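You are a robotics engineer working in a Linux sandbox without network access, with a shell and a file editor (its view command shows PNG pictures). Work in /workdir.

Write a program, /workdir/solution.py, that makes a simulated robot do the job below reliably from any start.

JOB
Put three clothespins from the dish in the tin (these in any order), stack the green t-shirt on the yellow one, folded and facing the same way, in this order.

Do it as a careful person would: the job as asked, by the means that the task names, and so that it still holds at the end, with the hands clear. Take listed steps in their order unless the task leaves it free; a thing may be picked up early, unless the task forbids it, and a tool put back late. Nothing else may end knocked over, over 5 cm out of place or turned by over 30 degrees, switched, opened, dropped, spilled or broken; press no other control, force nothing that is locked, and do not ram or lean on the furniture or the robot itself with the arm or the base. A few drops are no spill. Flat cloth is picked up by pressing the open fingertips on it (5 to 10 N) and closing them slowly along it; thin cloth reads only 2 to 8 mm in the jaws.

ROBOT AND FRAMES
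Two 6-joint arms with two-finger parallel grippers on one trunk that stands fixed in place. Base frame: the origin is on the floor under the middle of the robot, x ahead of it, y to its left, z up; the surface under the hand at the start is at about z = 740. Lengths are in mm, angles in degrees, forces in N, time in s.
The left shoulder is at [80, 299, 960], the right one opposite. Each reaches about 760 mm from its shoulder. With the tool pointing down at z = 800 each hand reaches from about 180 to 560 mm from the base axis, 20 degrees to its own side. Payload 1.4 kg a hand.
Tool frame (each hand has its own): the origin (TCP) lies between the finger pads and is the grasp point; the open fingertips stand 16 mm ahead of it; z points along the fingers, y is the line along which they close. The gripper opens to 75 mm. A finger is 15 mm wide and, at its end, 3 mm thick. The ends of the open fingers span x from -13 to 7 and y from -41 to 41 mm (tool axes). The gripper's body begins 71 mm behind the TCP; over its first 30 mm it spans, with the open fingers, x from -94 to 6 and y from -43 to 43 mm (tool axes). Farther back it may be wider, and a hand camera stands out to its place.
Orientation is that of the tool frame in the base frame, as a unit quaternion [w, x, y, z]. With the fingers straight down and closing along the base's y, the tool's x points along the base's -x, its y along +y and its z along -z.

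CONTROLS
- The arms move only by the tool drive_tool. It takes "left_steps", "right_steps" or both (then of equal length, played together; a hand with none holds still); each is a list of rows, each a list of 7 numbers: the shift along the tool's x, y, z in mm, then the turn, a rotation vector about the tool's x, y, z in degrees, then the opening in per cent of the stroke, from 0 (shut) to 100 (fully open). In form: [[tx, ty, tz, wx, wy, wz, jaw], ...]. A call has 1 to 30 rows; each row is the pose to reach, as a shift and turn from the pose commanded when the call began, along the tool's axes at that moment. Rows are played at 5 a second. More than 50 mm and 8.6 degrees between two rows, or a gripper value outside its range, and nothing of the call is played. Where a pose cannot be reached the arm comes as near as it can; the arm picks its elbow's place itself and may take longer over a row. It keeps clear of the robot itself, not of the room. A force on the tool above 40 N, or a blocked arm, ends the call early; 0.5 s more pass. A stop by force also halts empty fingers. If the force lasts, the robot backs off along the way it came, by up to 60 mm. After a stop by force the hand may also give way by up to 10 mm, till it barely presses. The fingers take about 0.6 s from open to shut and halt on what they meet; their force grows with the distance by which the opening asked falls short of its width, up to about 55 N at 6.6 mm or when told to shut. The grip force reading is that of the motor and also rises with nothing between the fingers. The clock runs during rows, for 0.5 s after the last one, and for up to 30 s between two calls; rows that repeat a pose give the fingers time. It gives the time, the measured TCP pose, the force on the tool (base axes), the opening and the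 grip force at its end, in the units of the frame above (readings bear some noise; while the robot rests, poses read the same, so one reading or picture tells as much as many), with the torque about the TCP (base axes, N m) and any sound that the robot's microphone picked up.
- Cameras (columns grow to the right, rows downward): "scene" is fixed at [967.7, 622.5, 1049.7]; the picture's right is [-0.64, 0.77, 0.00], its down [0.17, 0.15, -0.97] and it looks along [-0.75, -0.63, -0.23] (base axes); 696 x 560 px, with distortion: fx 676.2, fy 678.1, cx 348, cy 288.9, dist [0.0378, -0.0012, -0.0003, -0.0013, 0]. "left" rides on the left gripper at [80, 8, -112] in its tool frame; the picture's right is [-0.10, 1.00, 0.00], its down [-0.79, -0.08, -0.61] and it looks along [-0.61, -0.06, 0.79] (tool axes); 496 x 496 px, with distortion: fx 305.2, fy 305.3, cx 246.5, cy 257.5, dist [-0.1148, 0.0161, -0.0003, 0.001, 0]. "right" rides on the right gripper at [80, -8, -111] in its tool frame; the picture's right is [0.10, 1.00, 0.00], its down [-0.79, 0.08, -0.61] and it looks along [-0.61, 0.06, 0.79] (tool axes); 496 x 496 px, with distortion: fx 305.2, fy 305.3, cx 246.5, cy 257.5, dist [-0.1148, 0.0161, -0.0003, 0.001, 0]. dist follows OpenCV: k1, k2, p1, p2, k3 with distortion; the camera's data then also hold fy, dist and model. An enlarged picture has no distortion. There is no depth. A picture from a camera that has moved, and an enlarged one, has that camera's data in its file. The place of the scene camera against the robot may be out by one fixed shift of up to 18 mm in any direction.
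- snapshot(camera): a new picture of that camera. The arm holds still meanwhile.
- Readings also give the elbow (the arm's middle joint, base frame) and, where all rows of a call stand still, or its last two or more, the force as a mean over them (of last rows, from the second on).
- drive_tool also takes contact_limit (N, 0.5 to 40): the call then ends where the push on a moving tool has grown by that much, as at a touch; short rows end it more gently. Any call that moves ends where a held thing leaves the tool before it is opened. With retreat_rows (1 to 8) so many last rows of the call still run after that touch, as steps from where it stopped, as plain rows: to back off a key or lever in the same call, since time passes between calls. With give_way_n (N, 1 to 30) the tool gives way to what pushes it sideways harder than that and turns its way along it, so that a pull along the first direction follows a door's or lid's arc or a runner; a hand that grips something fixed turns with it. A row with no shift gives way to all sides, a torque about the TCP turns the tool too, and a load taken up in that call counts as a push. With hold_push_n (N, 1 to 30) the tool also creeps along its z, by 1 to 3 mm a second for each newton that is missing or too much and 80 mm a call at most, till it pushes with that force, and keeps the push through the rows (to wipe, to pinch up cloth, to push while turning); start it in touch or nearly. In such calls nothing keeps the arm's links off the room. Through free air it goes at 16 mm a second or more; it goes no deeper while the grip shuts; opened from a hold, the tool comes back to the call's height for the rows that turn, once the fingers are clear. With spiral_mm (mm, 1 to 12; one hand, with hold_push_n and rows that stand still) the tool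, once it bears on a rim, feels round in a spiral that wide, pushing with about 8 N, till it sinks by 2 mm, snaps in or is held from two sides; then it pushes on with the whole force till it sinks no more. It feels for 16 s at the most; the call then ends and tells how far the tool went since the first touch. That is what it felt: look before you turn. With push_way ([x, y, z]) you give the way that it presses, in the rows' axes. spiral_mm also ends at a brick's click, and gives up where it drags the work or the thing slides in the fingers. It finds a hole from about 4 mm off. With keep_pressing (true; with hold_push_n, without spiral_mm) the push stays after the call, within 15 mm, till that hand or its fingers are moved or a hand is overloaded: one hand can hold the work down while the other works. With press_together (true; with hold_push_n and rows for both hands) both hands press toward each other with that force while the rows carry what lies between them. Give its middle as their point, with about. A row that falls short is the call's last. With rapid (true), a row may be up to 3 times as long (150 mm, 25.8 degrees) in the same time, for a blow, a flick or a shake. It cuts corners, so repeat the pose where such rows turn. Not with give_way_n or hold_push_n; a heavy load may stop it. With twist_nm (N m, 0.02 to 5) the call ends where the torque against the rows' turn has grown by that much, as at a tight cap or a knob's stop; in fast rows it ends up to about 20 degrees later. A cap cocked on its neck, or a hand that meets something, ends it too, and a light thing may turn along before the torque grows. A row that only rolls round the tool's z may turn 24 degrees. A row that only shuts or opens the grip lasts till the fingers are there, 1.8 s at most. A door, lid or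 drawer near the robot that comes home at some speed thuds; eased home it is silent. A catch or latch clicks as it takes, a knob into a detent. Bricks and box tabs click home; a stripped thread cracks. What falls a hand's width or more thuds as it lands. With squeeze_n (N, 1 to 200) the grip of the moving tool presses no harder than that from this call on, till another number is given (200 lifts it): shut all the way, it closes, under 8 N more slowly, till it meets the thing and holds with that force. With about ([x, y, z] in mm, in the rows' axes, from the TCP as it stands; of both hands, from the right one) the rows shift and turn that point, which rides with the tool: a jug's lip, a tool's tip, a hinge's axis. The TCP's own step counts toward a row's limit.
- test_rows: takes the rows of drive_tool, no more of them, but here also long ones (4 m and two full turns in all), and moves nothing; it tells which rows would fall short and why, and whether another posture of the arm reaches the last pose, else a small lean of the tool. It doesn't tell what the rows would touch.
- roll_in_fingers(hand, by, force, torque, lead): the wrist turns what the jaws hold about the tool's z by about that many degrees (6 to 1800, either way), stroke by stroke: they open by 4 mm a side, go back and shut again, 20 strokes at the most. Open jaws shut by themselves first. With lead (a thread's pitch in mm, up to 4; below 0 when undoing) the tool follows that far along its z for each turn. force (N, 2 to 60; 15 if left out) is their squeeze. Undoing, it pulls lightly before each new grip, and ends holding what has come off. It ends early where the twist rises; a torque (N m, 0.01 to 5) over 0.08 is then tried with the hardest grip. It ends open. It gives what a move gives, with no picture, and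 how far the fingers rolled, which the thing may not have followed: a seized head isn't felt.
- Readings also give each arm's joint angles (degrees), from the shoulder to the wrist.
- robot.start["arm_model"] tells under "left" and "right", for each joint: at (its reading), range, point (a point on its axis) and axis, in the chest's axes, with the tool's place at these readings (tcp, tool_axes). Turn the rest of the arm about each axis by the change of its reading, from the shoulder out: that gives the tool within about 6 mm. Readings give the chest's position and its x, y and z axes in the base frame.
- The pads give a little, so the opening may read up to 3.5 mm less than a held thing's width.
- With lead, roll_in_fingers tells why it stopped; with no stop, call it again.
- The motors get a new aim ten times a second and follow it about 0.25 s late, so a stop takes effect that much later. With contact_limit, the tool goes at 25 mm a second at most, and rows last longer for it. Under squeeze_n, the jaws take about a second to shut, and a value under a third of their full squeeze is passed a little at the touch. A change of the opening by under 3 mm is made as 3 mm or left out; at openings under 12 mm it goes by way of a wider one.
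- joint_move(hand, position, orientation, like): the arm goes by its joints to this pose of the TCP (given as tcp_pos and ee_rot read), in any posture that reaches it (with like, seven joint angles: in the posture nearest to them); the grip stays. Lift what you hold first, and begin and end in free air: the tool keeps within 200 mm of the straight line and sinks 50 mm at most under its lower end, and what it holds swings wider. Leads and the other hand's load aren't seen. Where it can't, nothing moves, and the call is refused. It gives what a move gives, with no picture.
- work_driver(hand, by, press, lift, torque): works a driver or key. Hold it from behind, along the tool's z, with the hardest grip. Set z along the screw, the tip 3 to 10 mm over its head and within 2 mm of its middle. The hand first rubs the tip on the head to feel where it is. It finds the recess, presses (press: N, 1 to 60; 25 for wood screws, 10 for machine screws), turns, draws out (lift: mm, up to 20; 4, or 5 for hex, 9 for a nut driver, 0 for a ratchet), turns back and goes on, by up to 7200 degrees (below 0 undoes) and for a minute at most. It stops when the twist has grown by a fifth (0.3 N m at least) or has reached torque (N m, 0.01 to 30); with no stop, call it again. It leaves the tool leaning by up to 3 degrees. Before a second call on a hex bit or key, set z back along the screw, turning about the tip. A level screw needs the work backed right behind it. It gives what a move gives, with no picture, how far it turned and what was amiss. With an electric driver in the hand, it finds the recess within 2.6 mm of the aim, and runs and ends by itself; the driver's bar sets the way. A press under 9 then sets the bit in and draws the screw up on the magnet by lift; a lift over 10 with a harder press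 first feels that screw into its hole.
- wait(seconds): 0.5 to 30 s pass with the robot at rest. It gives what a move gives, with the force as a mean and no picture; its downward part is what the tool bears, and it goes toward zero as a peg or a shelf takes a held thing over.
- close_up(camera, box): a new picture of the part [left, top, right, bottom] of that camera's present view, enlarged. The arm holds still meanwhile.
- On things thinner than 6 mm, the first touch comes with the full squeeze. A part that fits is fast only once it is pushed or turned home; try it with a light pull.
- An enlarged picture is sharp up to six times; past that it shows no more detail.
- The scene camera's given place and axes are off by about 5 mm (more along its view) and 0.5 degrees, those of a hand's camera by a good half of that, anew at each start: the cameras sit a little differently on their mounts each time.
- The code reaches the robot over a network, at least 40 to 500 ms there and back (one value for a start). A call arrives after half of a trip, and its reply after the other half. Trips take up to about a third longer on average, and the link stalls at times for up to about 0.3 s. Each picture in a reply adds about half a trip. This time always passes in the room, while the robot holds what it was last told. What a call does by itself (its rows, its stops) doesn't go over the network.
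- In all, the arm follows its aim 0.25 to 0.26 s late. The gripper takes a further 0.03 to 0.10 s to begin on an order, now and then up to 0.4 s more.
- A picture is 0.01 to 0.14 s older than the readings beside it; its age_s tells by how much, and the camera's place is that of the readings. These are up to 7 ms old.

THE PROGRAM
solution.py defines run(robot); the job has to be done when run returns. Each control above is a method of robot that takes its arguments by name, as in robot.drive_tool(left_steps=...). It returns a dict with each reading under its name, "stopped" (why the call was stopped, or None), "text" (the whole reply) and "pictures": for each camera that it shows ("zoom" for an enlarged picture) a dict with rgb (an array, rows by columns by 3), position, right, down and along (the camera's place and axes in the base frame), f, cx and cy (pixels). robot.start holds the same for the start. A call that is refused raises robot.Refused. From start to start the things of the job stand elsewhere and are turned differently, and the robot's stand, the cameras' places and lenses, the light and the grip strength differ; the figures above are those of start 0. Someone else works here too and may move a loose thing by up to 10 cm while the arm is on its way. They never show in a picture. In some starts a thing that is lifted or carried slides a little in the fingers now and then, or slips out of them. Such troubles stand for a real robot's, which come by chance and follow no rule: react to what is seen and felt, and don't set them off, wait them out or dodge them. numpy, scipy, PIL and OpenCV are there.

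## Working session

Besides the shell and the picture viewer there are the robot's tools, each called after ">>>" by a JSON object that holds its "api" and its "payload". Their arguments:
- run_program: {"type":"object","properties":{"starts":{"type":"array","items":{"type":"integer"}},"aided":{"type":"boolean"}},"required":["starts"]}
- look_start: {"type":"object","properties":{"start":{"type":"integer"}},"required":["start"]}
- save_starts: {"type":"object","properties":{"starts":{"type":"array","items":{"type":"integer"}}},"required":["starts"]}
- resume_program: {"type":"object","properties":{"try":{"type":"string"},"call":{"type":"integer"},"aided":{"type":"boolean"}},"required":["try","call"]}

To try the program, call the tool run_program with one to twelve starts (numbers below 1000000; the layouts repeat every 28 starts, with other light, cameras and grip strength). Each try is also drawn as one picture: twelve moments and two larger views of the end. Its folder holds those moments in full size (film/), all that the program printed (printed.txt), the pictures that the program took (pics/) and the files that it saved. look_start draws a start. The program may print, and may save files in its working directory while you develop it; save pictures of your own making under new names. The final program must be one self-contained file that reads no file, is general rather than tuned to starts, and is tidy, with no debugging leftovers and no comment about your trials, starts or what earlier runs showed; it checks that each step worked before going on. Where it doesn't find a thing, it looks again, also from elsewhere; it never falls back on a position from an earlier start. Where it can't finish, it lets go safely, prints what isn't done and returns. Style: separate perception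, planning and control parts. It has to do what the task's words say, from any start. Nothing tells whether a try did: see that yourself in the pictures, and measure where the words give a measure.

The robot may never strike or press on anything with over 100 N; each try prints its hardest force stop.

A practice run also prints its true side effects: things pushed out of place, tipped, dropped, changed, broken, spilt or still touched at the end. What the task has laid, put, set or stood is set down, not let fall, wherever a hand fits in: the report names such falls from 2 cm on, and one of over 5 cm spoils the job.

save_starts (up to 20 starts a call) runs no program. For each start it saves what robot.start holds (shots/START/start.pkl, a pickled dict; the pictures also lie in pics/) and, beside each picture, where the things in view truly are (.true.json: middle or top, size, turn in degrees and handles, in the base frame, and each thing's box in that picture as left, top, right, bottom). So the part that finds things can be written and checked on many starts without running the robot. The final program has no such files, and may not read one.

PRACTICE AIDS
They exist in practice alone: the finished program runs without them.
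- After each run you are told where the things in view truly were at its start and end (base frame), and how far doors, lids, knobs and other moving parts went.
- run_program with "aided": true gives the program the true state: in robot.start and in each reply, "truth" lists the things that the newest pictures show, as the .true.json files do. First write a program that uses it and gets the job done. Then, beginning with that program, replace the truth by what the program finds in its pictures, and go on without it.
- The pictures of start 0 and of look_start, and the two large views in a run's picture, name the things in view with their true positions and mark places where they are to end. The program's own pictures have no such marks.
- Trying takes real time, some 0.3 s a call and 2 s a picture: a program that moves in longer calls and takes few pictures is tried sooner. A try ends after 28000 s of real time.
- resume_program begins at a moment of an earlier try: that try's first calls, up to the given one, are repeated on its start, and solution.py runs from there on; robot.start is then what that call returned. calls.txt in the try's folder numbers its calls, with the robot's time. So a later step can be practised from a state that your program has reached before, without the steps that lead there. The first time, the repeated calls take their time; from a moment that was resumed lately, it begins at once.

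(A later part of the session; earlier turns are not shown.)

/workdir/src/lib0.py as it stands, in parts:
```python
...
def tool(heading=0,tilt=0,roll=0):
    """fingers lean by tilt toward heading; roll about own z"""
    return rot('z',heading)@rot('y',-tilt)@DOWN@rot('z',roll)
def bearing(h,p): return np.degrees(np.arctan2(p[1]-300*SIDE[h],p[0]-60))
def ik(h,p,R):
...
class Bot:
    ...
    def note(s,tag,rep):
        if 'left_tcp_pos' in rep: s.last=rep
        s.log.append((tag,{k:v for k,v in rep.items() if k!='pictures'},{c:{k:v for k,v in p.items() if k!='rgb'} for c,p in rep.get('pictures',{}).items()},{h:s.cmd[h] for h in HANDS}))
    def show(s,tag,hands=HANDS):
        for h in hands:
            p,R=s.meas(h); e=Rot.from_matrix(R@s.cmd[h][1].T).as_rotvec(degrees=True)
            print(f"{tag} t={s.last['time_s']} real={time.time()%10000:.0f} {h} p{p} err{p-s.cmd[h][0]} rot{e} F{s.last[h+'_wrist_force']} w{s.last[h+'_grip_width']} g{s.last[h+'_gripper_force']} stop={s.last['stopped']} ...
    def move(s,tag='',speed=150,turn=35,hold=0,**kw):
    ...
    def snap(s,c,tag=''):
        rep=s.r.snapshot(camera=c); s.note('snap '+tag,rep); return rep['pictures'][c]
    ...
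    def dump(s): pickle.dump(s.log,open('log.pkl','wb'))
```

View /workdir/v/a.jpg

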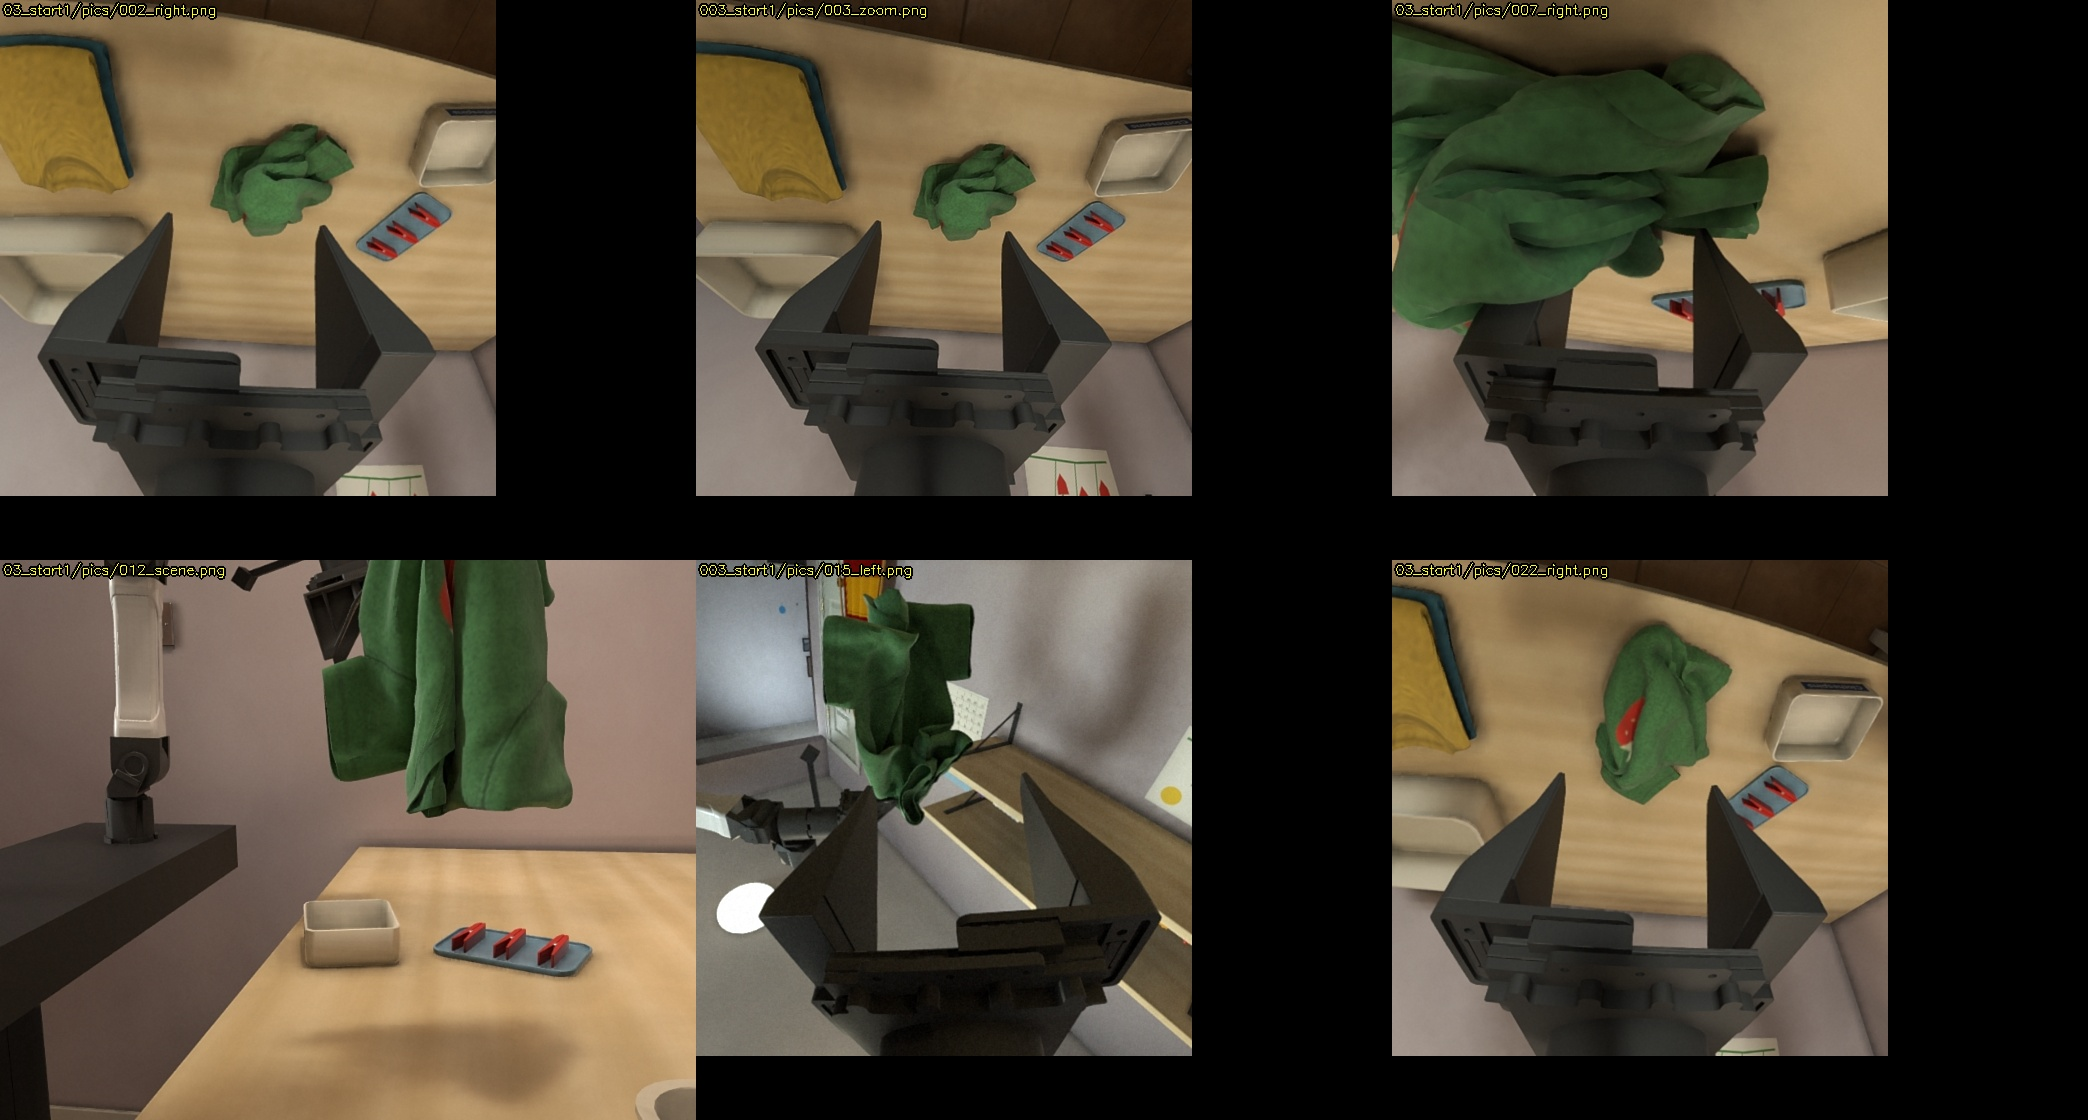

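```bash
cd /workdir; cat > tools/camerr.py <<'EOF'
import json,pickle,numpy as np,cv2
from scipy.spatial.transform import Rotation as Rot
from scipy.optimize import least_squares
np.set_printoptions(precision=1,suppress=True,linewidth=160)
def proj(P,pos,Rc,c):
    X=(P-pos)@Rc; x=X[:,:2]/X[:,2:]; r2=(x**2).sum(1,keepdims=True); d=c['dist']
    x=x*(1+d[0]*r2+d[1]*r2*r2)
    return x*[c['f'],c['fy']]+[c['cx'],c['cy']]
for s in range(28):
    d=pickle.load(open(f'shots/{s}/start.pkl','rb'))
    for h in ('left','scene'):
        c=d['pictures'][h]; Rc=np.c_[c['right'],c['down'],c['along']]
        T=[t for t in json.load(open(f'shots/{s}/pics/000_{h}.true.json'))['things'] if 'box' in t and t['name'] in('clothespin','tin','dish')]
        if len(T)<4: continue
        def res(x):
            R=Rot.from_rotvec(x[:3],degrees=True).as_matrix(); o=np.array(d[h+'_tcp_pos']) if h!='scene' else c['position']
            out=[x[3:]/10]
            for t in T:
                K=np.array([[i,j,k] for i in(-.5,.5) for j in(-.5,.5) for k in(-.5,.5)])*t['size']@Rot.from_euler('z',t['yaw'],degrees=True).as_matrix().T+t['centre']
                u=proj(K,o+R@(c['position']-o)+x[3:],R@Rc,c); out.append(np.r_[u.min(0),u.max(0)]-t['box'])
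            return np.concatenate(out)
        r=least_squares(res,np.zeros(6)); print(s,h,r.x,'rms',np.round(np.sqrt(np.mean(r.fun**2)),2),'before',np.round(np.sqrt(np.mean(res(np.zeros(6))**2)),2))
EOF
python3 tools/camerr.py
```

```text
0 left [-1.5 -1.8  1.1 -3.6 11.4  9.5] rms 0.54 before 7.3
0 scene [-2.1 -2.3  1.7 11.5 50.4 18.9] rms 2.24 before 7.94
1 left [-0.5  3.6  1.5 -6.2 -9.9 23.9] rms 1.35 before 7.69
1 scene [  0.7   0.5  -1.9 -25.3 -28.7 -14. ] rms 4.34 before 8.07
2 left [  4.3   6.9   0.3  -2.8 -14.6   9.2] rms 1.1 before 16.58
2 scene [  0.5  -2.2  -0.5   4.8 -38.3  15.8] rms 2.03 before 13.0
3 left [-2.7 -0.5  2.6 -1.2 16.6  3.3] rms 1.14 before 7.35
3 scene [-1.   1.2 -1.6 -8.2 58.  13.2] rms 1.83 before 10.63
4 scene [ -0.7  -1.    1.7 -10.8  38.   -4.5] rms 1.94 before 11.51
5 left [ 2.8  0.1  2.7 -0.9 -5.5  5.6] rms 0.81 before 7.43
5 scene [ -1.8  -1.5   1.7 -23.2  43.  -10.3] rms 2.13 before 12.38
6 left [ 0.  -1.6  0.7 -0.1 -2.1  4.4] rms 0.43 before 5.26
6 scene [  3.   -2.2  -1.1 -27.3 -39.9 -41.2] rms 3.14 before 8.39
7 left [-1.9 -3.  -2.8 -8.1  9.6 -1.4] rms 1.32 before 7.24
7 scene [  1.1  -0.1  -1.1  -0.5 -28.4 -19.9] rms 1.82 before 9.4
8 left [ -2.    6.   -3.3 -10.5  26.2  24.7] rms 1.07 before 12.9
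8 scene [  1.8  -0.4  -1.6 -12.8 -41.7 -10. ] rms 1.78 before 3.3
9 left [  5.8   0.1   3.8  -6.3 -21.1  -2.1] rms 1.38 before 9.44
9 scene [  0.5  -1.5  -0.3   1.6 -54.    6. ] rms 2.05 before 6.98
10 left [  4.2  -0.1   0.4  -8.5 -24.4  17.6] rms 2.09 before 4.19
10 scene [  1.5  -1.8  -1.8 -13.9 -53.4  -1.6] rms 2.1 before 8.02
11 left [-0.5  2.3  2.4 -4.7 -6.3  5. ] rms 0.71 before 6.69
11 scene [  1.   -0.3  -0.6  -8.5 -30.   -9.7] rms 1.6 before 4.24
12 left [-5.  -1.9  2.4 -7.4 30.5  7.2] rms 1.5 before 9.51
12 scene [  0.4  -0.5  -0.7   1.8 -18.6 -13.7] rms 1.38 before 10.92
13 left [ 0.   1.4  1.1 -0.8 -5.7  8. ] rms 0.6 before 2.67
13 scene [  0.6  -0.6  -1.8 -21.1 -35.4  -7.8] rms 1.84 before 6.59
14 left [ 0.3  0.7  2.  -5.1  2.1 25.2] rms 0.84 before 6.1
14 scene [  1.5  -0.6  -1.1 -11.6 -31.7 -12.9] rms 1.81 before 3.13
15 left [ 0.3  0.7  0.7 -0.2  0.1  8.8] rms 1.32 before 2.03
15 scene [  1.4  -1.   -2.  -29.2 -16.7 -18.7] rms 2.18 before 4.39
16 scene [-1.5 -1.2  1.9 -8.  41.6 -1.3] rms 1.95 before 5.04
17 scene [  0.8  -1.1  -1.3  -3.  -37.2   4.5] rms 1.43 before 5.3
18 left [-8.6  1.1  0.3 -3.2 15.9 10.6] rms 0.8 before 9.26
18 scene [ -1.6  -3.    1.8 -10.2  46.4   8. ] rms 2.12 before 16.04
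19 scene [  0.9  -0.7  -0.8  -1.8 -35.6 -12.9] rms 1.77 before 10.3
20 left [-3.7  0.6  3.8  2.4 21.6  5.7] rms 0.91 before 9.25
20 scene [  1.9  -0.8  -1.3  -4.6 -49.1 -11. ] rms 2.13 before 6.8
21 left [-4.2  1.   1.6 -7.1  7.7  4.9] rms 1.65 before 4.68
21 scene [  0.8  -0.3   0.1  -0.3 -18.4  -9.1] rms 1.94 before 4.95
22 scene [  0.5  -1.3  -1.4  -3.8 -35.1  12.2] rms 1.71 before 6.6
23 left [-2.6  1.1  2.  -0.5 -0.9  0.7] rms 1.54 before 5.6
23 scene [  0.1  -1.   -1.8 -19.9 -28.4   4.9] rms 2.21 before 5.95
24 left [  1.5   4.    3.5  -0.  -12.5   5.9] rms 0.95 before 9.75
24 scene [  1.2  -1.8  -1.5  -1.5 -56.8   2.3] rms 2.06 before 9.38
25 left [  0.9  -1.3   3.3  -6.4 -12.9   9.8] rms 0.64 before 5.25
25 scene [-2.5 -1.9  3.1  3.1 44.   3.2] rms 2.32 before 14.56
26 left [-5.2 -1.7  0.8  0.5 -0.5 -0.1] rms 0.7 before 9.99
26 scene [ -3.3  -2.4   2.3 -11.4  66.3   6.3] rms 2.84 before 10.39
27 left [-0.4 -3.   3.3  4.5 -2.2 13.8] rms 0.61 before 13.04
27 scene [  0.5   0.5  -1.1 -10.3 -10.4 -17.1] rms 1.2 before 6.65
```

```bash
cd /workdir; cat >> src/lib0.py <<'EOF'
LIM=np.array([[-146,171],[-86,116],[-1,1],[4,173],[-86,86],[4,176],[-116,116]])
def ok(h,p,R,dmax=505):
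    q,d=ik(h,np.array(p,float),R)
    return q is not None and d<dmax and (q>LIM[:,0]).all() and (q<LIM[:,1]).all()
def lean(h,p,yaw=None,lo=0,hi=110,heading=None):
    """least tilt that reaches p; yaw = direction of the tool's -x seen from above"""
    p=np.array(p,float); hd=bearing(h,p) if heading is None else heading
    for t in np.arange(lo,hi,2.):
        R=tool(hd,t,0 if yaw is None else hd-yaw)
        if ok(h,p,R): return R
    raise ValueError(f'no reach {h} {p}')
def jm(b,h,p,R,tag=''):
    q=Rot.from_matrix(R).as_quat()
    rep=b.r.joint_move(hand=h,position=[float(v) for v in p],orientation=[float(v) for v in (q[3],*q[:3])])
    b.cmd[h]=(np.array(p,float),R); b.note(tag,rep); b.show(tag,[h]); return rep
EOF
cat > exp/e2.py <<'EOF'
def run(robot):
    b=Bot(robot); T=time.time(); print('T0',T)
    tr={t['name']:t for t in robot.start['truth']}
    tin=np.array(tr['tin']['centre'])
    jm(b,'right',[250,-450,1000],lean('right',[250,-450,1000],0),'park')
    for k,(dx,dy,z,t,yaw) in enumerate([(0,0,1000,0,0),(60,-60,1060,6,0),(60,-100,1000,0,-25),(0,80,950,0,-20),(80,0,900,0,0),(120,-60,920,10,30),(60,-100,900,0,50),(140,40,920,0,-60),(-40,-120,950,10,15),(120,0,850,0,0),(0,0,1000,0,0)]):
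        p=np.array([tin[0]-30+dx,tin[1]+dy,z]); R=lean('left',p,yaw,t)
        b.move(f'L{k}',left=(p,R),speed=200,turn=40,hold=1); b.snap('left')
    p=np.array([400,tin[1]+160,800.]); R=lean('left',p,0)
    b.move('over',left=(p+[0,0,100],R,50)); b.move('over',left=(p,R,50),hold=2)
    for z in (770,760,755,750,745,740,735,730):
        b.move(f'z{z}',left=([p[0],p[1],z],R),hold=2)
    b.move('up',left=(p,R),hold=2)
    print(b.move('touch',left=(p-[0,0,70],R),contact_limit=4)['text'])
    b.move('still',left=(None,None),hold=2)
    b.move('up40',left=(b.cmd['left'][0]+[0,0,40],None),hold=2)
    jm(b,'left',p,R,'jm')
    b.move('near',left=(p-[0,0,35],R),hold=1)
    print(b.move('push',left=(None,None),hold=6,hold_push_n=6)['text'])
    b.move('up40',left=(b.cmd['left'][0]+[0,0,40],None),hold=2)
    b.move('up',left=(b.cmd['left'][0]+[0,0,140],None),hold=2)
    jm(b,'left',[250,450,1000],lean('left',[250,450,1000],0),'park')
    for k,(x,y,z,t,yaw) in enumerate([(330,-330,1000,0,0),(330,-200,1040,0,0),(380,-80,1060,0,0),(330,50,1000,0,20),(330,100,950,0,40),(400,-300,900,0,0),(400,-100,950,10,-40),(400,-400,950,0,50),(380,-80,1060,0,0)]):
        p=np.array([x,y,z]); R=lean('right',p,yaw,t)
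        b.move(f'R{k}',right=(p,R),speed=200,turn=40,hold=1); b.snap('right')
    b.dump(); print('real',T,time.time()-T)
EOF
cat src/lib0.py exp/e2.py > solution.py
```

```text
(no output)
```

>>> {"api": "run_program", "payload": {"starts": [1,6,12,20], "aided": true}}

```text
start 1: the program ran to its end; ended at 71 s after 61 calls; force stops 0; side effects: none; picture: runs/004_start1/film.png
truly, at the start (base frame, mm): clothespin middle [612.0, 227.0, 752.0], turned -111.0 degrees; wash tin top [368.0, 233.0, 744.0], turned -76.0 degrees; clothespin middle [563.0, 245.0, 752.0], turned -111.0 degrees; clothespin middle [515.0, 264.0, 752.0], turned -111.0 degrees; green t-shirt middle [487.0, -29.0, 772.0], its own corners (two of the hem, then the upper outer ends) [[566.0, -25.0, 741.0], [494.0, -34.0, 741.0], [438.0, 69.0, 741.0], [542.0, -106.0, 741.0]], the middle of its top edge [403.0, -7.0, 745.0], 21% lying open; tin middle [368.0, 233.0, 762.0], turned -76.0 degrees; dish middle [563.0, 245.0, 744.0], turned -111.0 degrees; folded yellow t-shirt middle [429.0, -352.0, 771.0], turned -85.0 degrees; folded blue t-shirt middle [430.0, -346.0, 750.0], turned -88.0 degrees
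truly, at the end (base frame, mm): clothespin middle [612.0, 227.0, 752.0], turned -111.0 degrees; wash tin top [368.0, 233.0, 744.0], turned -76.0 degrees; clothespin middle [563.0, 245.0, 752.0], turned -111.0 degrees; clothespin middle [515.0, 264.0, 752.0], turned -111.0 degrees; green t-shirt middle [487.0, -29.0, 772.0], its own corners (two of the hem, then the upper outer ends) [[566.0, -25.0, 741.0], [494.0, -34.0, 741.0], [438.0, 69.0, 741.0], [542.0, -106.0, 741.0]], the middle of its top edge [403.0, -7.0, 745.0], 21% lying open; tin middle [368.0, 233.0, 762.0], turned -76.0 degrees; folded yellow t-shirt middle [429.0, -352.0, 771.0], turned -85.0 degrees; folded blue t-shirt middle [430.0, -346.0, 750.0], turned -88.0 degrees; dish middle [563.0, 245.0, 744.0], turned -111.0 degrees
t[0.5 0.1 0.1] F[2.8, -0.2, 7.7] w37.7 g0.2 stop=None
time_s: 47.5
left_tcp_pos: [399.5, 395.7, 756.3]
left_ee_rot: [-0.001, -0.001, 1.0, 0.004]
left_wrist_force: [2.8, -0.2, 7.7]
left_mean force: [0.35, -0.16, 5.26]
left_torque: [0.12, 0.02, -0.01]
left_grip_width: 37.7
left_gripper_force: 0.2
left_joint angles: [-13.8, 42.5, 0.0, 100.0, 37.4, 90.5, -13.7]
left_elbow: [253.1, 347.0, 1155.0]
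right_tcp_pos: [250.0, -451.4, 1000.0]
right_ee_rot: [-0.001, 0.001, 1.0, -0.003]
right_wrist_force: [0.0, -1.0, 0.7]
right_mean force: [-0.1, -0.2, -0.18]
right_torque: [-0.03, 0.0, 0.01]
right_grip_width: 75.1
right_gripper_force: 0.1
right_joint angles: [-32.7, 1.5, 0.0, 98.6, 79.8, 90.3, -32.6]
right_elbow: [82.9, -314.0, 1224.0]
left joints allow a turn about the tool's z of: [100.0, -140.0]
chest position: [0.0, -0.2, 959.9]
chest axes: [[1.0, 0.0, 0.0001], [0.0, 1.0, 0.0001], [-0.0001, -0.0001, 1.0]]
up40 t=48.8 real=9776 left p[398.7 395.9 793. ] err[ -1.3   2.9 -12. ] rot[0.3 0.3 0.1] F[0.6, -0.2, -1.6] w38.1 g0.0 stop=None
up t=50.8 real=9779 left p[400.  397.1 934.6] err[  0.    4.1 -10.4] rot[ 0.3  0.2 -0. ] F[-0.8, -0.5, -0.8] w38.1 g0.0 stop=None
park t=51.9 real=9780 left p[ 249.2  450.5 1000.1] err[-0.8  0.5  0.1] rot[0.5 0.5 0.1] F[3.2, 1.8, 1.3] w38.1 g0.0 stop=None
R0 t=53.5 real=9781 right p[ 333.6 -332.8  999.9] err[ 3.6 -2.8 -0.1] rot[-0.  -0.1  0.1] F[-3.4, 0.8, -1.3] w75.1 g0.1 stop=None
R1 t=55.2 real=9784 right p[ 333.1 -199.6 1039. ] err[ 3.1  0.4 -1. ] rot[ 0.2 -0.1  0.2] F[-1.7, 0.4, -1.5] w75.1 g0.1 stop=None
R2 t=56.9 real=9787 right p[ 381.   -82.4 1061.4] err[ 1.  -2.4  1.4] rot[-0.3  0.3  0.1] F[-3.1, -1.8, -3.2] w75.1 g0.0 stop=None
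R3 t=58.6 real=9788 right p[ 332.    48.7 1001.4] err[ 2.  -1.3  1.4] rot[-0.3  0.  -0.3] F[-2.6, -3.8, -1.5] w75.1 g0.1 stop=None
R4 t=60.1 real=9790 right p[331.1  99.7 949.6] err[ 1.1 -0.3 -0.4] rot[-0.1  0.2 -0.2] F[-5.4, -8.8, -2.9] w75.1 g0.0 stop=None
R5 t=63.2 real=9793 right p[ 398.1 -300.6  897.5] err[-1.9 -0.6 -2.5] rot[ 0.   0.1 -0.1] F[-2.0, 0.8, 1.1] w75.1 g0.0 stop=None
R6 t=65.3 real=9795 right p[ 399.3 -100.9  948.4] err[-0.7 -0.9 -1.6] rot[-0.2 -0.   0.1] F[-2.9, -1.6, -1.0] w75.1 g0.1 stop=None
R7 t=68.6 real=9798 right p[ 401.6 -400.6  948.1] err[ 1.6 -0.6 -1.9] rot[-0.2  0.2 -0.3] F[3.3, -0.6, 1.1] w75.1 g0.1 stop=None
R8 t=71.3 real=9802 right p[ 380.9  -82.5 1061.2] err[ 0.9 -2.5  1.2] rot[0.1 0.1 0.2] F[-2.9, -2.1, -2.5] w75.1 g0.0 stop=None
real 1798169725.675637 76.93559956550598

start 6: the program ran to its end; ended at 72 s after 61 calls; force stops 0; side effects: none; picture: runs/004_start6/film.png
truly, at the start (base frame, mm): clothespin middle [519.0, 342.0, 752.0], turned -95.0 degrees; wash tin top [389.0, 347.0, 744.0], turned -91.0 degrees; clothespin middle [571.0, 338.0, 752.0], turned -95.0 degrees; clothespin middle [623.0, 333.0, 752.0], turned -95.0 degrees; green t-shirt middle [490.0, 93.0, 775.0], its own corners (two of the hem, then the upper outer ends) [[497.0, 137.0, 741.0], [517.0, 87.0, 742.0], [499.0, -23.0, 741.0], [432.0, 132.0, 741.0]], the middle of its top edge [489.0, 63.0, 797.0], 18% lying open; tin middle [389.0, 347.0, 762.0], turned -91.0 degrees; folded yellow t-shirt middle [433.0, -295.0, 771.0], turned -89.0 degrees; folded blue t-shirt middle [432.0, -292.0, 750.0], turned -91.0 degrees; dish middle [571.0, 338.0, 744.0], turned -95.0 degrees
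truly, at the end (base frame, mm): clothespin middle [519.0, 342.0, 752.0], turned -95.0 degrees; wash tin top [389.0, 347.0, 744.0], turned -91.0 degrees; clothespin middle [571.0, 338.0, 752.0], turned -95.0 degrees; clothespin middle [623.0, 333.0, 752.0], turned -95.0 degrees; green t-shirt middle [490.0, 93.0, 775.0], its own corners (two of the hem, then the upper outer ends) [[497.0, 137.0, 741.0], [517.0, 87.0, 742.0], [499.0, -23.0, 741.0], [432.0, 132.0, 741.0]], the middle of its top edge [489.0, 63.0, 797.0], 18% lying open; tin middle [389.0, 347.0, 762.0], turned -91.0 degrees; folded yellow t-shirt middle [433.0, -295.0, 771.0], turned -89.0 degrees; folded blue t-shirt middle [432.0, -292.0, 750.0], turned -91.0 degrees; dish middle [571.0, 338.0, 744.0], turned -95.0 degrees
rot[-0.   0.1  0.1] F[-2.5, -1.4, 7.4] w38.0 g0.0 stop=None
time_s: 47.7
left_tcp_pos: [398.5, 508.1, 755.4]
left_ee_rot: [-0.001, -0.001, 1.0, 0.0]
left_wrist_force: [-2.5, -1.4, 7.4]
left_mean force: [-1.52, -0.81, 4.78]
left_torque: [-0.09, -0.01, 0.01]
left_grip_width: 38.0
left_gripper_force: 0.0
left_joint angles: [-28.6, 49.9, 0.0, 85.9, 44.3, 90.0, -28.5]
left_elbow: [255.0, 405.9, 1130.0]
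right_tcp_pos: [250.8, -451.0, 999.9]
right_ee_rot: [0.0, 0.001, 1.0, -0.003]
right_wrist_force: [-0.8, 0.2, 0.0]
right_mean force: [-0.31, -0.03, -0.1]
right_torque: [0.01, 0.0, 0.01]
right_grip_width: 75.0
right_gripper_force: 0.0
right_joint angles: [-32.6, 1.4, 0.0, 98.6, 79.7, 90.3, -32.5]
right_elbow: [82.0, -314.1, 1224.0]
left joints allow a turn about the tool's z of: [90.0, -150.0]
chest position: [-0.2, -0.0, 959.9]
chest axes: [[1.0, 0.0, 0.0001], [0.0, 1.0, 0.0001], [-0.0001, -0.0001, 1.0]]
up40 t=49.1 real=9776 left p[397.9 507.8 789.4] err[ -2.1   0.8 -15.6] rot[-0.   0.1  0.1] F[0.3, -0.3, -1.2] w38.0 g0.1 stop=None
up t=51.1 real=9779 left p[398.8 507.7 930.5] err[ -1.2   0.7 -14.5] rot[-0.1  0.1  0.1] F[-0.6, -0.7, -1.0] w38.0 g0.0 stop=None
park t=52.3 real=9780 left p[250.1 450.7 999.3] err[ 0.1  0.7 -0.7] rot[-0.   0.1  0.2] F[3.5, 1.3, 1.7] w38.0 g0.0 stop=None
R0 t=53.9 real=9781 right p[ 330.4 -330.   999.3] err[ 0.4  0.  -0.7] rot[-0.  -0.2 -0. ] F[-2.3, 0.3, -1.0] w75.0 g0.0 stop=None
R1 t=55.7 real=9784 right p[ 331.8 -199.2 1036.3] err[ 1.8  0.8 -3.7] rot[-0.   0.2 -0.2] F[-0.6, -0.4, -1.5] w75.0 g0.1 stop=None
R2 t=57.4 real=9786 right p[ 381.3  -79.8 1057.9] err[ 1.3  0.2 -2.1] rot[-0.3 -0.  -0.2] F[3.1, 3.4, 3.0] w75.0 g0.1 stop=None
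R3 t=59.2 real=9788 right p[333.7  50.4 998.7] err[ 3.7  0.4 -1.3] rot[ 0.1 -0.2 -0.3] F[-4.2, -4.0, -1.4] w75.0 g0.0 stop=None
R4 t=60.8 real=9790 right p[332.7  99.3 949.5] err[ 2.7 -0.7 -0.5] rot[-0.  -0.  -0.4] F[-3.5, -4.9, -2.0] w75.0 g0.0 stop=None
R5 t=63.9 real=9792 right p[ 401.6 -303.5  899.6] err[ 1.6 -3.5 -0.4] rot[-0.5 -0.2 -0.1] F[3.3, 0.8, -0.3] w75.0 g0.0 stop=None
R6 t=66.1 real=9795 right p[ 399.9 -100.   947. ] err[-0.1  0.  -3. ] rot[-0.1  0.2  0.2] F[-0.4, -0.3, -0.5] w75.0 g0.1 stop=None
R7 t=69.4 real=9797 right p[ 399.5 -401.5  948.2] err[-0.5 -1.5 -1.8] rot[-0.3  0.  -0.2] F[3.6, 0.0, 1.1] w75.0 g0.0 stop=None
R8 t=72.2 real=9800 right p[ 381.8  -80.7 1057.5] err[ 1.8 -0.7 -2.5] rot[0.1 0.1 0.1] F[-1.7, -0.3, -0.6] w75.0 g0.0 stop=None
real 1798169724.2569633 76.80684280395508

start 12: the program ran to its end; ended at 74 s after 61 calls; force stops 0; side effects: none; picture: runs/004_start12/film.png
truly, at the start (base frame, mm): clothespin middle [560.0, 410.0, 752.0], turned -71.0 degrees; wash tin top [322.0, 383.0, 744.0], turned -69.0 degrees; clothespin middle [462.0, 376.0, 752.0], turned -71.0 degrees; clothespin middle [511.0, 393.0, 752.0], turned -71.0 degrees; green t-shirt middle [437.0, 121.0, 772.0], its own corners (two of the hem, then the upper outer ends) [[516.0, 125.0, 741.0], [444.0, 116.0, 741.0], [388.0, 219.0, 741.0], [492.0, 44.0, 741.0]], the middle of its top edge [353.0, 143.0, 745.0], 21% lying open; tin middle [322.0, 383.0, 762.0], turned -69.0 degrees; dish middle [511.0, 393.0, 744.0], turned -71.0 degrees; folded yellow t-shirt middle [376.0, -269.0, 771.0], turned -89.0 degrees; folded blue t-shirt middle [374.0, -266.0, 750.0], turned -92.0 degrees
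truly, at the end (base frame, mm): clothespin middle [560.0, 410.0, 752.0], turned -71.0 degrees; wash tin top [322.0, 383.0, 744.0], turned -69.0 degrees; clothespin middle [462.0, 376.0, 752.0], turned -71.0 degrees; clothespin middle [511.0, 393.0, 752.0], turned -71.0 degrees; green t-shirt middle [437.0, 121.0, 772.0], its own corners (two of the hem, then the upper outer ends) [[516.0, 125.0, 741.0], [444.0, 116.0, 741.0], [388.0, 219.0, 741.0], [492.0, 44.0, 741.0]], the middle of its top edge [353.0, 143.0, 745.0], 21% lying open; tin middle [322.0, 383.0, 762.0], turned -69.0 degrees; folded yellow t-shirt middle [376.0, -269.0, 771.0], turned -89.0 degrees; folded blue t-shirt middle [374.0, -266.0, 750.0], turned -92.0 degrees; dish middle [511.0, 393.0, 744.0], turned -71.0 degrees; washing basket middle [683.0, -236.0, 790.0], turned -102.0 degrees
] err[-0.7  0.9 -8.8] rot[0.  0.2 0.1] F[-2.3, -0.5, 8.1] w37.8 g0.1 stop=None
time_s: 49.1
left_tcp_pos: [399.3, 543.9, 756.2]
left_ee_rot: [-0.002, -0.001, 1.0, 0.0]
left_wrist_force: [-2.3, -0.5, 8.1]
left_mean force: [-1.6, -1.02, 4.56]
left_torque: [-0.1, -0.06, 0.0]
left_grip_width: 37.8
left_gripper_force: 0.1
left_joint angles: [-32.4, 53.9, 0.0, 78.1, 48.3, 90.2, -32.3]
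left_elbow: [256.9, 425.0, 1115.9]
right_tcp_pos: [250.1, -451.2, 1000.3]
right_ee_rot: [0.0, 0.0, 1.0, -0.003]
right_wrist_force: [-1.2, -1.0, -1.0]
right_mean force: [-0.13, -0.08, -0.02]
right_torque: [0.01, 0.0, 0.01]
right_grip_width: 74.9
right_gripper_force: 0.0
right_joint angles: [-32.7, 1.4, 0.0, 98.5, 79.9, 90.3, -32.6]
right_elbow: [81.9, -314.0, 1224.2]
left joints allow a turn about the tool's z of: [80.0, -150.0]
chest position: [-0.0, 0.1, 960.0]
chest axes: [[1.0, 0.0, 0.0001], [0.0, 1.0, 0.0001], [-0.0001, -0.0001, 1.0]]
up40 t=50.5 real=9775 left p[399.3 544.6 790.1] err[ -0.7   1.6 -14.9] rot[0.  0.2 0.2] F[2.1, 1.3, 0.3] w37.8 g0.0 stop=None
up t=52.5 real=9777 left p[399.1 544.1 930.4] err[ -0.9   1.1 -14.6] rot[0.  0.2 0.2] F[2.3, 0.5, 0.3] w37.8 g0.1 stop=None
park t=53.8 real=9778 left p[ 251.4  451.2 1000. ] err[1.4 1.2 0. ] rot[ 0.2 -0.   0.3] F[3.3, 1.4, 1.8] w37.8 g0.1 stop=None
R0 t=55.4 real=9779 right p[ 330.3 -329.2  997. ] err[ 0.3  0.8 -3. ] rot[-0.1 -0.2  0.1] F[-3.2, 0.1, -1.7] w74.9 g0.1 stop=None
R1 t=57.2 real=9782 right p[ 330.9 -198.7 1039.8] err[ 0.9  1.3 -0.2] rot[-0.2 -0.1  0.3] F[-4.4, -1.9, -3.7] w74.9 g0.1 stop=None
R2 t=58.9 real=9785 right p[ 381.7  -79.  1060.9] err[1.7 1.  0.9] rot[-0.5  0.1  0.3] F[-3.3, -1.5, -2.5] w74.9 g0.0 stop=None
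R3 t=60.7 real=9786 right p[329.6  51.3 999.6] err[-0.4  1.3 -0.4] rot[-0.2  0.  -0.1] F[-2.6, -2.7, -1.2] w74.9 g0.0 stop=None
R4 t=62.2 real=9788 right p[330.3  99.5 947.3] err[ 0.3 -0.5 -2.7] rot[-0.2  0.1 -0.2] F[4.9, 5.3, 1.9] w74.9 g0.2 stop=None
R5 t=65.4 real=9791 right p[ 399.8 -300.9  899.5] err[-0.2 -0.9 -0.5] rot[-0.1  0.1 -0.2] F[-3.1, -1.6, 0.2] w74.9 g0.0 stop=None
R6 t=67.6 real=9793 right p[ 398.7 -101.3  948.6] err[-1.3 -1.3 -1.4] rot[0.  0.2 0.1] F[1.1, -0.3, -0.5] w74.9 g0.1 stop=None
R7 t=70.9 real=9795 right p[ 400.3 -400.6  949.9] err[ 0.3 -0.6 -0.1] rot[-0.1 -0.  -0.5] F[1.2, -0.1, 0.8] w74.9 g0.1 stop=None
R8 t=73.7 real=9798 right p[ 378.6  -80.6 1057.7] err[-1.4 -0.6 -2.3] rot[-0.1  0.2  0.1] F[2.4, 1.3, 1.6] w74.9 g0.0 stop=None
real 1798169723.097423 76.51995205879211

start 20: the program ran to its end; ended at 75 s after 61 calls; force stops 1, the hardest at 42 N; side effects: none; picture: runs/004_start20/film.png
truly, at the start (base frame, mm): clothespin middle [514.0, 228.0, 752.0], turned -79.0 degrees; wash tin top [366.0, 199.0, 744.0], turned -73.0 degrees; clothespin middle [616.0, 249.0, 752.0], turned -79.0 degrees; clothespin middle [565.0, 239.0, 752.0], turned -79.0 degrees; green t-shirt middle [490.0, -83.0, 775.0], its own corners (two of the hem, then the upper outer ends) [[483.0, -127.0, 741.0], [463.0, -77.0, 742.0], [481.0, 32.0, 741.0], [548.0, -123.0, 741.0]], the middle of its top edge [491.0, -54.0, 796.0], 18% lying open; tin middle [366.0, 199.0, 762.0], turned -73.0 degrees; dish middle [565.0, 239.0, 744.0], turned -79.0 degrees
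truly, at the end (base frame, mm): clothespin middle [514.0, 228.0, 752.0], turned -79.0 degrees; wash tin top [366.0, 199.0, 744.0], turned -73.0 degrees; clothespin middle [616.0, 249.0, 752.0], turned -79.0 degrees; clothespin middle [565.0, 239.0, 752.0], turned -79.0 degrees; green t-shirt middle [490.0, -83.0, 775.0], its own corners (two of the hem, then the upper outer ends) [[483.0, -127.0, 741.0], [463.0, -77.0, 742.0], [481.0, 32.0, 741.0], [548.0, -123.0, 741.0]], the middle of its top edge [491.0, -54.0, 796.0], 18% lying open; tin middle [366.0, 199.0, 762.0], turned -73.0 degrees
w37.8 g0.1 stop=None
time_s: 49.4
left_tcp_pos: [400.3, 359.8, 755.2]
left_ee_rot: [-0.001, 0.001, 1.0, -0.002]
left_wrist_force: [1.0, 0.8, 7.9]
left_mean force: [-0.89, 0.11, 4.58]
left_torque: [-0.12, -0.02, -0.01]
left_grip_width: 37.8
left_gripper_force: 0.1
left_joint angles: [-8.9, 41.7, 0.0, 101.9, 36.5, 89.8, -9.0]
left_elbow: [253.0, 329.9, 1157.0]
right_tcp_pos: [250.3, -451.2, 999.7]
right_ee_rot: [0.0, 0.001, 1.0, -0.002]
right_wrist_force: [-0.6, 0.7, -0.3]
right_mean force: [-0.44, 0.18, -0.19]
right_torque: [-0.01, 0.03, 0.01]
right_grip_width: 75.0
right_gripper_force: 0.1
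right_joint angles: [-32.8, 1.4, 0.0, 98.7, 79.8, 90.2, -32.6]
right_elbow: [82.1, -313.9, 1223.9]
left joints allow a turn about the tool's z of: [110.0, -130.0]
chest position: [0.0, -0.3, 960.0]
chest axes: [[1.0, 0.0, 0.0001], [0.0, 1.0, 0.0001], [-0.0001, -0.0001, 1.0]]
stops so far: 1, the hardest at 42 N
up40 t=50.8 real=9778 left p[399.7 359.6 790.6] err[ -0.3   0.6 -14.4] rot[-0.2  0.1 -0.1] F[0.8, 0.4, -1.0] w38.1 g0.0 stop=None
up t=52.9 real=9779 left p[401.  359.4 931. ] err[  1.    0.4 -14. ] rot[-0.2  0.  -0.2] F[-0.6, 0.4, -0.6] w38.1 g0.2 stop=None
park t=54.0 real=9780 left p[ 250.8  450.9 1000.1] err[0.8 0.9 0.1] rot[ 0.2 -0.1 -0. ] F[1.3, -0.4, -0.5] w38.1 g0.0 stop=None
R0 t=55.6 real=9781 right p[ 331.6 -329.6  999.2] err[ 1.6  0.4 -0.8] rot[ 0.1 -0.3 -0. ] F[-3.0, -0.7, -1.1] w75.0 g0.0 stop=None
R1 t=57.4 real=9785 right p[ 330.7 -200.5 1038.6] err[ 0.7 -0.5 -1.4] rot[-0.   0.   0.2] F[-1.8, -1.3, -1.4] w75.0 g0.0 stop=None
R2 t=59.3 real=9787 right p[ 379.6  -80.8 1058.4] err[-0.4 -0.8 -1.6] rot[-0.2 -0.  -0.1] F[1.2, 0.7, 0.7] w75.0 g0.0 stop=None
R3 t=61.1 real=9789 right p[330.7  48.5 997.6] err[ 0.7 -1.5 -2.4] rot[-0.   0.1 -0.4] F[1.7, 2.9, 1.7] w75.0 g0.1 stop=None
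R4 t=62.7 real=9791 right p[330.7  99.5 948.7] err[ 0.7 -0.5 -1.3] rot[-0.1 -0.2 -0.2] F[-3.2, -4.0, -1.1] w75.0 g0.1 stop=None
R5 t=65.9 real=9794 right p[ 400.  -302.7  899.8] err[ 0.  -2.7 -0.2] rot[ 0.  -0.2 -0.2] F[-2.9, -0.1, -1.1] w75.0 g0.1 stop=None
R6 t=68.2 real=9796 right p[ 400.  -101.4  947.7] err[ 0.  -1.4 -2.3] rot[-0.2 -0.   0.1] F[-0.6, 0.7, -1.2] w75.0 g0.1 stop=None
R7 t=71.6 real=9800 right p[ 400.9 -402.1  949.6] err[ 0.9 -2.1 -0.4] rot[-0.1 -0.  -0.3] F[1.4, -0.5, -0.5] w75.0 g0.0 stop=None
R8 t=74.4 real=9803 right p[ 381.1  -81.4 1059.7] err[ 1.1 -1.4 -0.3] rot[0.1 0.1 0.1] F[-2.4, -1.3, -1.9] w75.0 g0.1 stop=None
real 1798169724.1528413 79.8523178100586
```

```bash
cd /workdir; ls runs; grep -h "^real" runs/*/printed.txt; cut -c1-220 runs/*_start6/printed.txt | grep -v "^right\|^chest\|^left_\(el\|jo\|ee\)"
```

```text
003_start1
004_start1
004_start12
004_start20
004_start6
real 125.47853302955627
real 1798169725.675637 76.93559956550598
real 1798169723.097423 76.51995205879211
real 1798169724.1528413 79.8523178100586
real 1798169724.2569633 76.80684280395508
T0 1798169724.2569633
park t=1.8 real=9725 right p[ 250.9 -451.4  999.8] err[ 0.9 -1.4 -0.2] rot[-0.5 -0.  -0.1] F[3.4, -1.6, 2.2] w75.0 g0.0 stop=None
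L0 t=3.2 real=9726 left p[359.1 347.2 999.9] err[ 0.1  0.2 -0.1] rot[ 0.3  0.  -0. ] F[0.7, -0.1, -0.2] w75.0 g0.1 stop=None
L1 t=4.8 real=9728 left p[ 417.3  285.3 1060.8] err[-1.7 -1.7  0.8] rot[-0.3 -0.1 -0.3] F[-3.0, 0.9, -2.1] w75.0 g0.2 stop=None
L2 t=6.5 real=9730 left p[ 418.3  246.2 1001.1] err[-0.7 -0.8  1.1] rot[-0.2  0.   0.4] F[1.1, 0.8, 1.8] w75.0 g0.1 stop=None
L3 t=8.5 real=9734 left p[358.3 429.  950.1] err[-0.7  2.   0.1] rot[-0.  -0.1  0.2] F[-0.2, 0.0, 0.9] w75.0 g0.0 stop=None
L4 t=10.2 real=9736 left p[438.5 347.6 899.9] err[-0.5  0.6 -0.1] rot[-0.2  0.1 -0.1] F[-6.1, -1.4, -0.1] w75.0 g0.0 stop=None
L5 t=12.0 real=9738 left p[478.4 286.7 919.5] err[-0.6 -0.3 -0.5] rot[-0.3  0.1 -0.4] F[3.4, -0.4, -0.2] w75.0 g0.0 stop=None
L6 t=13.8 real=9741 left p[418.6 245.7 900.3] err[-0.4 -1.3  0.3] rot[ 0.  -0.  -0.2] F[3.8, 0.8, -0.3] w75.0 g0.0 stop=None
L7 t=17.6 real=9744 left p[499.3 387.2 918.8] err[ 0.3  0.2 -1.2] rot[ 0.1 -0.2  0.2] F[-4.3, 0.1, -1.6] w75.0 g0.0 stop=None
L8 t=20.6 real=9748 left p[317.2 227.2 950.9] err[-1.8  0.2  0.9] rot[-0.1  0.1 -0. ] F[4.2, -0.7, 0.9] w75.0 g0.1 stop=None
L9 t=22.7 real=9750 left p[478.4 346.3 851.3] err[-0.6 -0.7  1.3] rot[-0.2 -0.3  0.1] F[-3.0, -0.6, 0.2] w75.0 g0.0 stop=None
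L10 t=24.7 real=9753 left p[ 360.8  345.4 1000. ] err[ 1.8 -1.6  0. ] rot[-0.2 -0.2  0.1] F[-0.3, 0.2, -1.4] w75.0 g0.0 stop=None
over t=26.8 real=9755 left p[398.  507.1 899.8] err[-2.   0.1 -0.2] rot[0.3 0.1 0.2] F[-4.2, -3.0, -1.1] w38.0 g0.1 stop=None
over t=28.6 real=9756 left p[399.3 508.6 801.5] err[-0.7  1.6  1.5] rot[0.3 0.  0.2] F[0.3, -0.2, 1.1] w38.0 g0.2 stop=None
z770 t=29.9 real=9757 left p[398.7 508.5 770. ] err[-1.3  1.5  0. ] rot[0.3 0.  0.2] F[-0.9, -0.4, 0.9] w38.0 g0.0 stop=None
z760 t=31.1 real=9758 left p[399.  507.9 760.9] err[-1.   0.9  0.9] rot[0.3 0.  0.2] F[0.2, -0.5, 0.8] w38.0 g0.1 stop=None
z755 t=32.3 real=9759 left p[399.4 507.5 756.3] err[-0.6  0.5  1.3] rot[0.3 0.  0.1] F[-2.3, 0.3, 2.7] w38.0 g0.0 stop=None
z750 t=33.5 real=9759 left p[398.9 508.  755.3] err[-1.1  1.   5.3] rot[0.3 0.1 0.1] F[0.4, 0.5, 11.5] w37.9 g0.0 stop=None
z745 t=34.7 real=9760 left p[398.2 508.  754.5] err[-1.8  1.   9.5] rot[0.2 0.2 0.2] F[-0.2, 0.3, 18.7] w37.9 g0.1 stop=None
z740 t=35.9 real=9762 left p[397.7 507.3 753.1] err[-2.3  0.3 13.1] rot[0.  0.7 0.1] F[0.9, 0.0, 25.3] w37.9 g0.0 stop=None
z735 t=37.1 real=9763 left p[395.3 506.7 751.1] err[-4.7 -0.3 16.1] rot[-0.2  1.1  0.2] F[3.2, 1.0, 29.4] w37.9 g0.2 stop=None
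z730 t=38.4 real=9765 left p[394.3 505.8 748. ] err[-5.7 -1.2 18. ] rot[-0.5  1.5  0.1] F[1.6, 0.9, 33.5] w37.9 g0.0 stop=None
up t=40.0 real=9766 left p[397.3 508.1 798.1] err[-2.7  1.1 -1.9] rot[0.2 0.2 0.2] F[0.8, 0.8, -1.8] w38.0 g0.1 stop=None
touch t=41.0 real=9767 left p[397.5 508.1 797.4] err[-2.5  1.1 67.4] rot[0.3 0.2 0.1] F[-0.2, 0.7, -0.1] w38.0 g0.0 stop=stopped in row 1 (left hand): the force on the tool changed by as much as was asked; the commanded 
time_s: 41.0
left_tcp_pos: [397.5, 508.1, 797.4]
left_wrist_force: [-0.2, 0.7, -0.1]
left_torque: [0.01, 0.01, 0.02]
left_grip_width: 38.0
left_gripper_force: 0.0
l
time_s: 41.0
left_tcp_pos: [397.5, 508.1, 797.4]
left_wrist_force: [-0.2, 0.7, -0.1]
left_torque: [0.01, 0.01, 0.02]
left_grip_width: 38.0
left_gripper_force: 0.0
left joints allow a turn about the tool's z of: [90.0, -150.0]
stopped in row 1 (left hand): the force on the tool changed by as much as was asked; the commanded pose now lies on the row's line, as far along as the tool got
still t=42.2 real=9768 left p[398.7 507.8 798. ] err[ 1.2 -0.3  0.6] rot[-0.3 -0.2  0. ] F[-1.4, -0.1, -0.5] w38.0 g0.0 stop=None
up40 t=43.6 real=9769 left p[398.5 508.2 836.9] err[ 1.   0.1 -0.5] rot[-0.3 -0.1  0. ] F[5.3, 2.4, -1.4] w38.0 g0.0 stop=None
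jm t=44.4 real=9770 left p[399.5 507.3 801. ] err[-0.5  0.3  1. ] rot[0. 0. 0.] F[0.8, -0.2, 2.1] w38.0 g0.0 stop=None
near t=45.7 real=9771 left p[398.4 507.7 765.8] err[-1.6  0.7  0.8] rot[-0.1  0.1  0. ] F[-1.9, -0.5, 1.0] w38.0 g0.1 stop=None
push t=47.7 real=9774 left p[398.5 508.1 755.4] err[-1.5  1.1 -9.6] rot[-0.   0.1  0.1] F[-2.5, -1.4, 7.4] w38.0 g0.0 stop=None
time_s: 47.7
left_tcp_pos: [398.5, 508.1, 755.4]
left_wrist_force: [-2.5, -1.4, 7.4]
left_mean force: [-1.52, -0.81, 4.78]
left_torque: [-0.09, -0.01, 0.01]
left_grip_width: 38.0
left_gripper_force: 0.0
left joints allow a turn about the tool's z of: [90.0, -150.0]
up40 t=49.1 real=9776 left p[397.9 507.8 789.4] err[ -2.1   0.8 -15.6] rot[-0.   0.1  0.1] F[0.3, -0.3, -1.2] w38.0 g0.1 stop=None
up t=51.1 real=9779 left p[398.8 507.7 930.5] err[ -1.2   0.7 -14.5] rot[-0.1  0.1  0.1] F[-0.6, -0.7, -1.0] w38.0 g0.0 stop=None
park t=52.3 real=9780 left p[250.1 450.7 999.3] err[ 0.1  0.7 -0.7] rot[-0.   0.1  0.2] F[3.5, 1.3, 1.7] w38.0 g0.0 stop=None
R0 t=53.9 real=9781 right p[ 330.4 -330.   999.3] err[ 0.4  0.  -0.7] rot[-0.  -0.2 -0. ] F[-2.3, 0.3, -1.0] w75.0 g0.0 stop=None
R1 t=55.7 real=9784 right p[ 331.8 -199.2 1036.3] err[ 1.8  0.8 -3.7] rot[-0.   0.2 -0.2] F[-0.6, -0.4, -1.5] w75.0 g0.1 stop=None
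R2 t=57.4 real=9786 right p[ 381.3  -79.8 1057.9] err[ 1.3  0.2 -2.1] rot[-0.3 -0.  -0.2] F[3.1, 3.4, 3.0] w75.0 g0.1 stop=None
R3 t=59.2 real=9788 right p[333.7  50.4 998.7] err[ 3.7  0.4 -1.3] rot[ 0.1 -0.2 -0.3] F[-4.2, -4.0, -1.4] w75.0 g0.0 stop=None
R4 t=60.8 real=9790 right p[332.7  99.3 949.5] err[ 2.7 -0.7 -0.5] rot[-0.  -0.  -0.4] F[-3.5, -4.9, -2.0] w75.0 g0.0 stop=None
R5 t=63.9 real=9792 right p[ 401.6 -303.5  899.6] err[ 1.6 -3.5 -0.4] rot[-0.5 -0.2 -0.1] F[3.3, 0.8, -0.3] w75.0 g0.0 stop=None
R6 t=66.1 real=9795 right p[ 399.9 -100.   947. ] err[-0.1  0.  -3. ] rot[-0.1  0.2  0.2] F[-0.4, -0.3, -0.5] w75.0 g0.1 stop=None
R7 t=69.4 real=9797 right p[ 399.5 -401.5  948.2] err[-0.5 -1.5 -1.8] rot[-0.3  0.  -0.2] F[3.6, 0.0, 1.1] w75.0 g0.0 stop=None
R8 t=72.2 real=9800 right p[ 381.8  -80.7 1057.5] err[ 1.8 -0.7 -2.5] rot[0.1 0.1 0.1] F[-1.7, -0.3, -0.6] w75.0 g0.0 stop=None
real 1798169724.2569633 76.80684280395508
```

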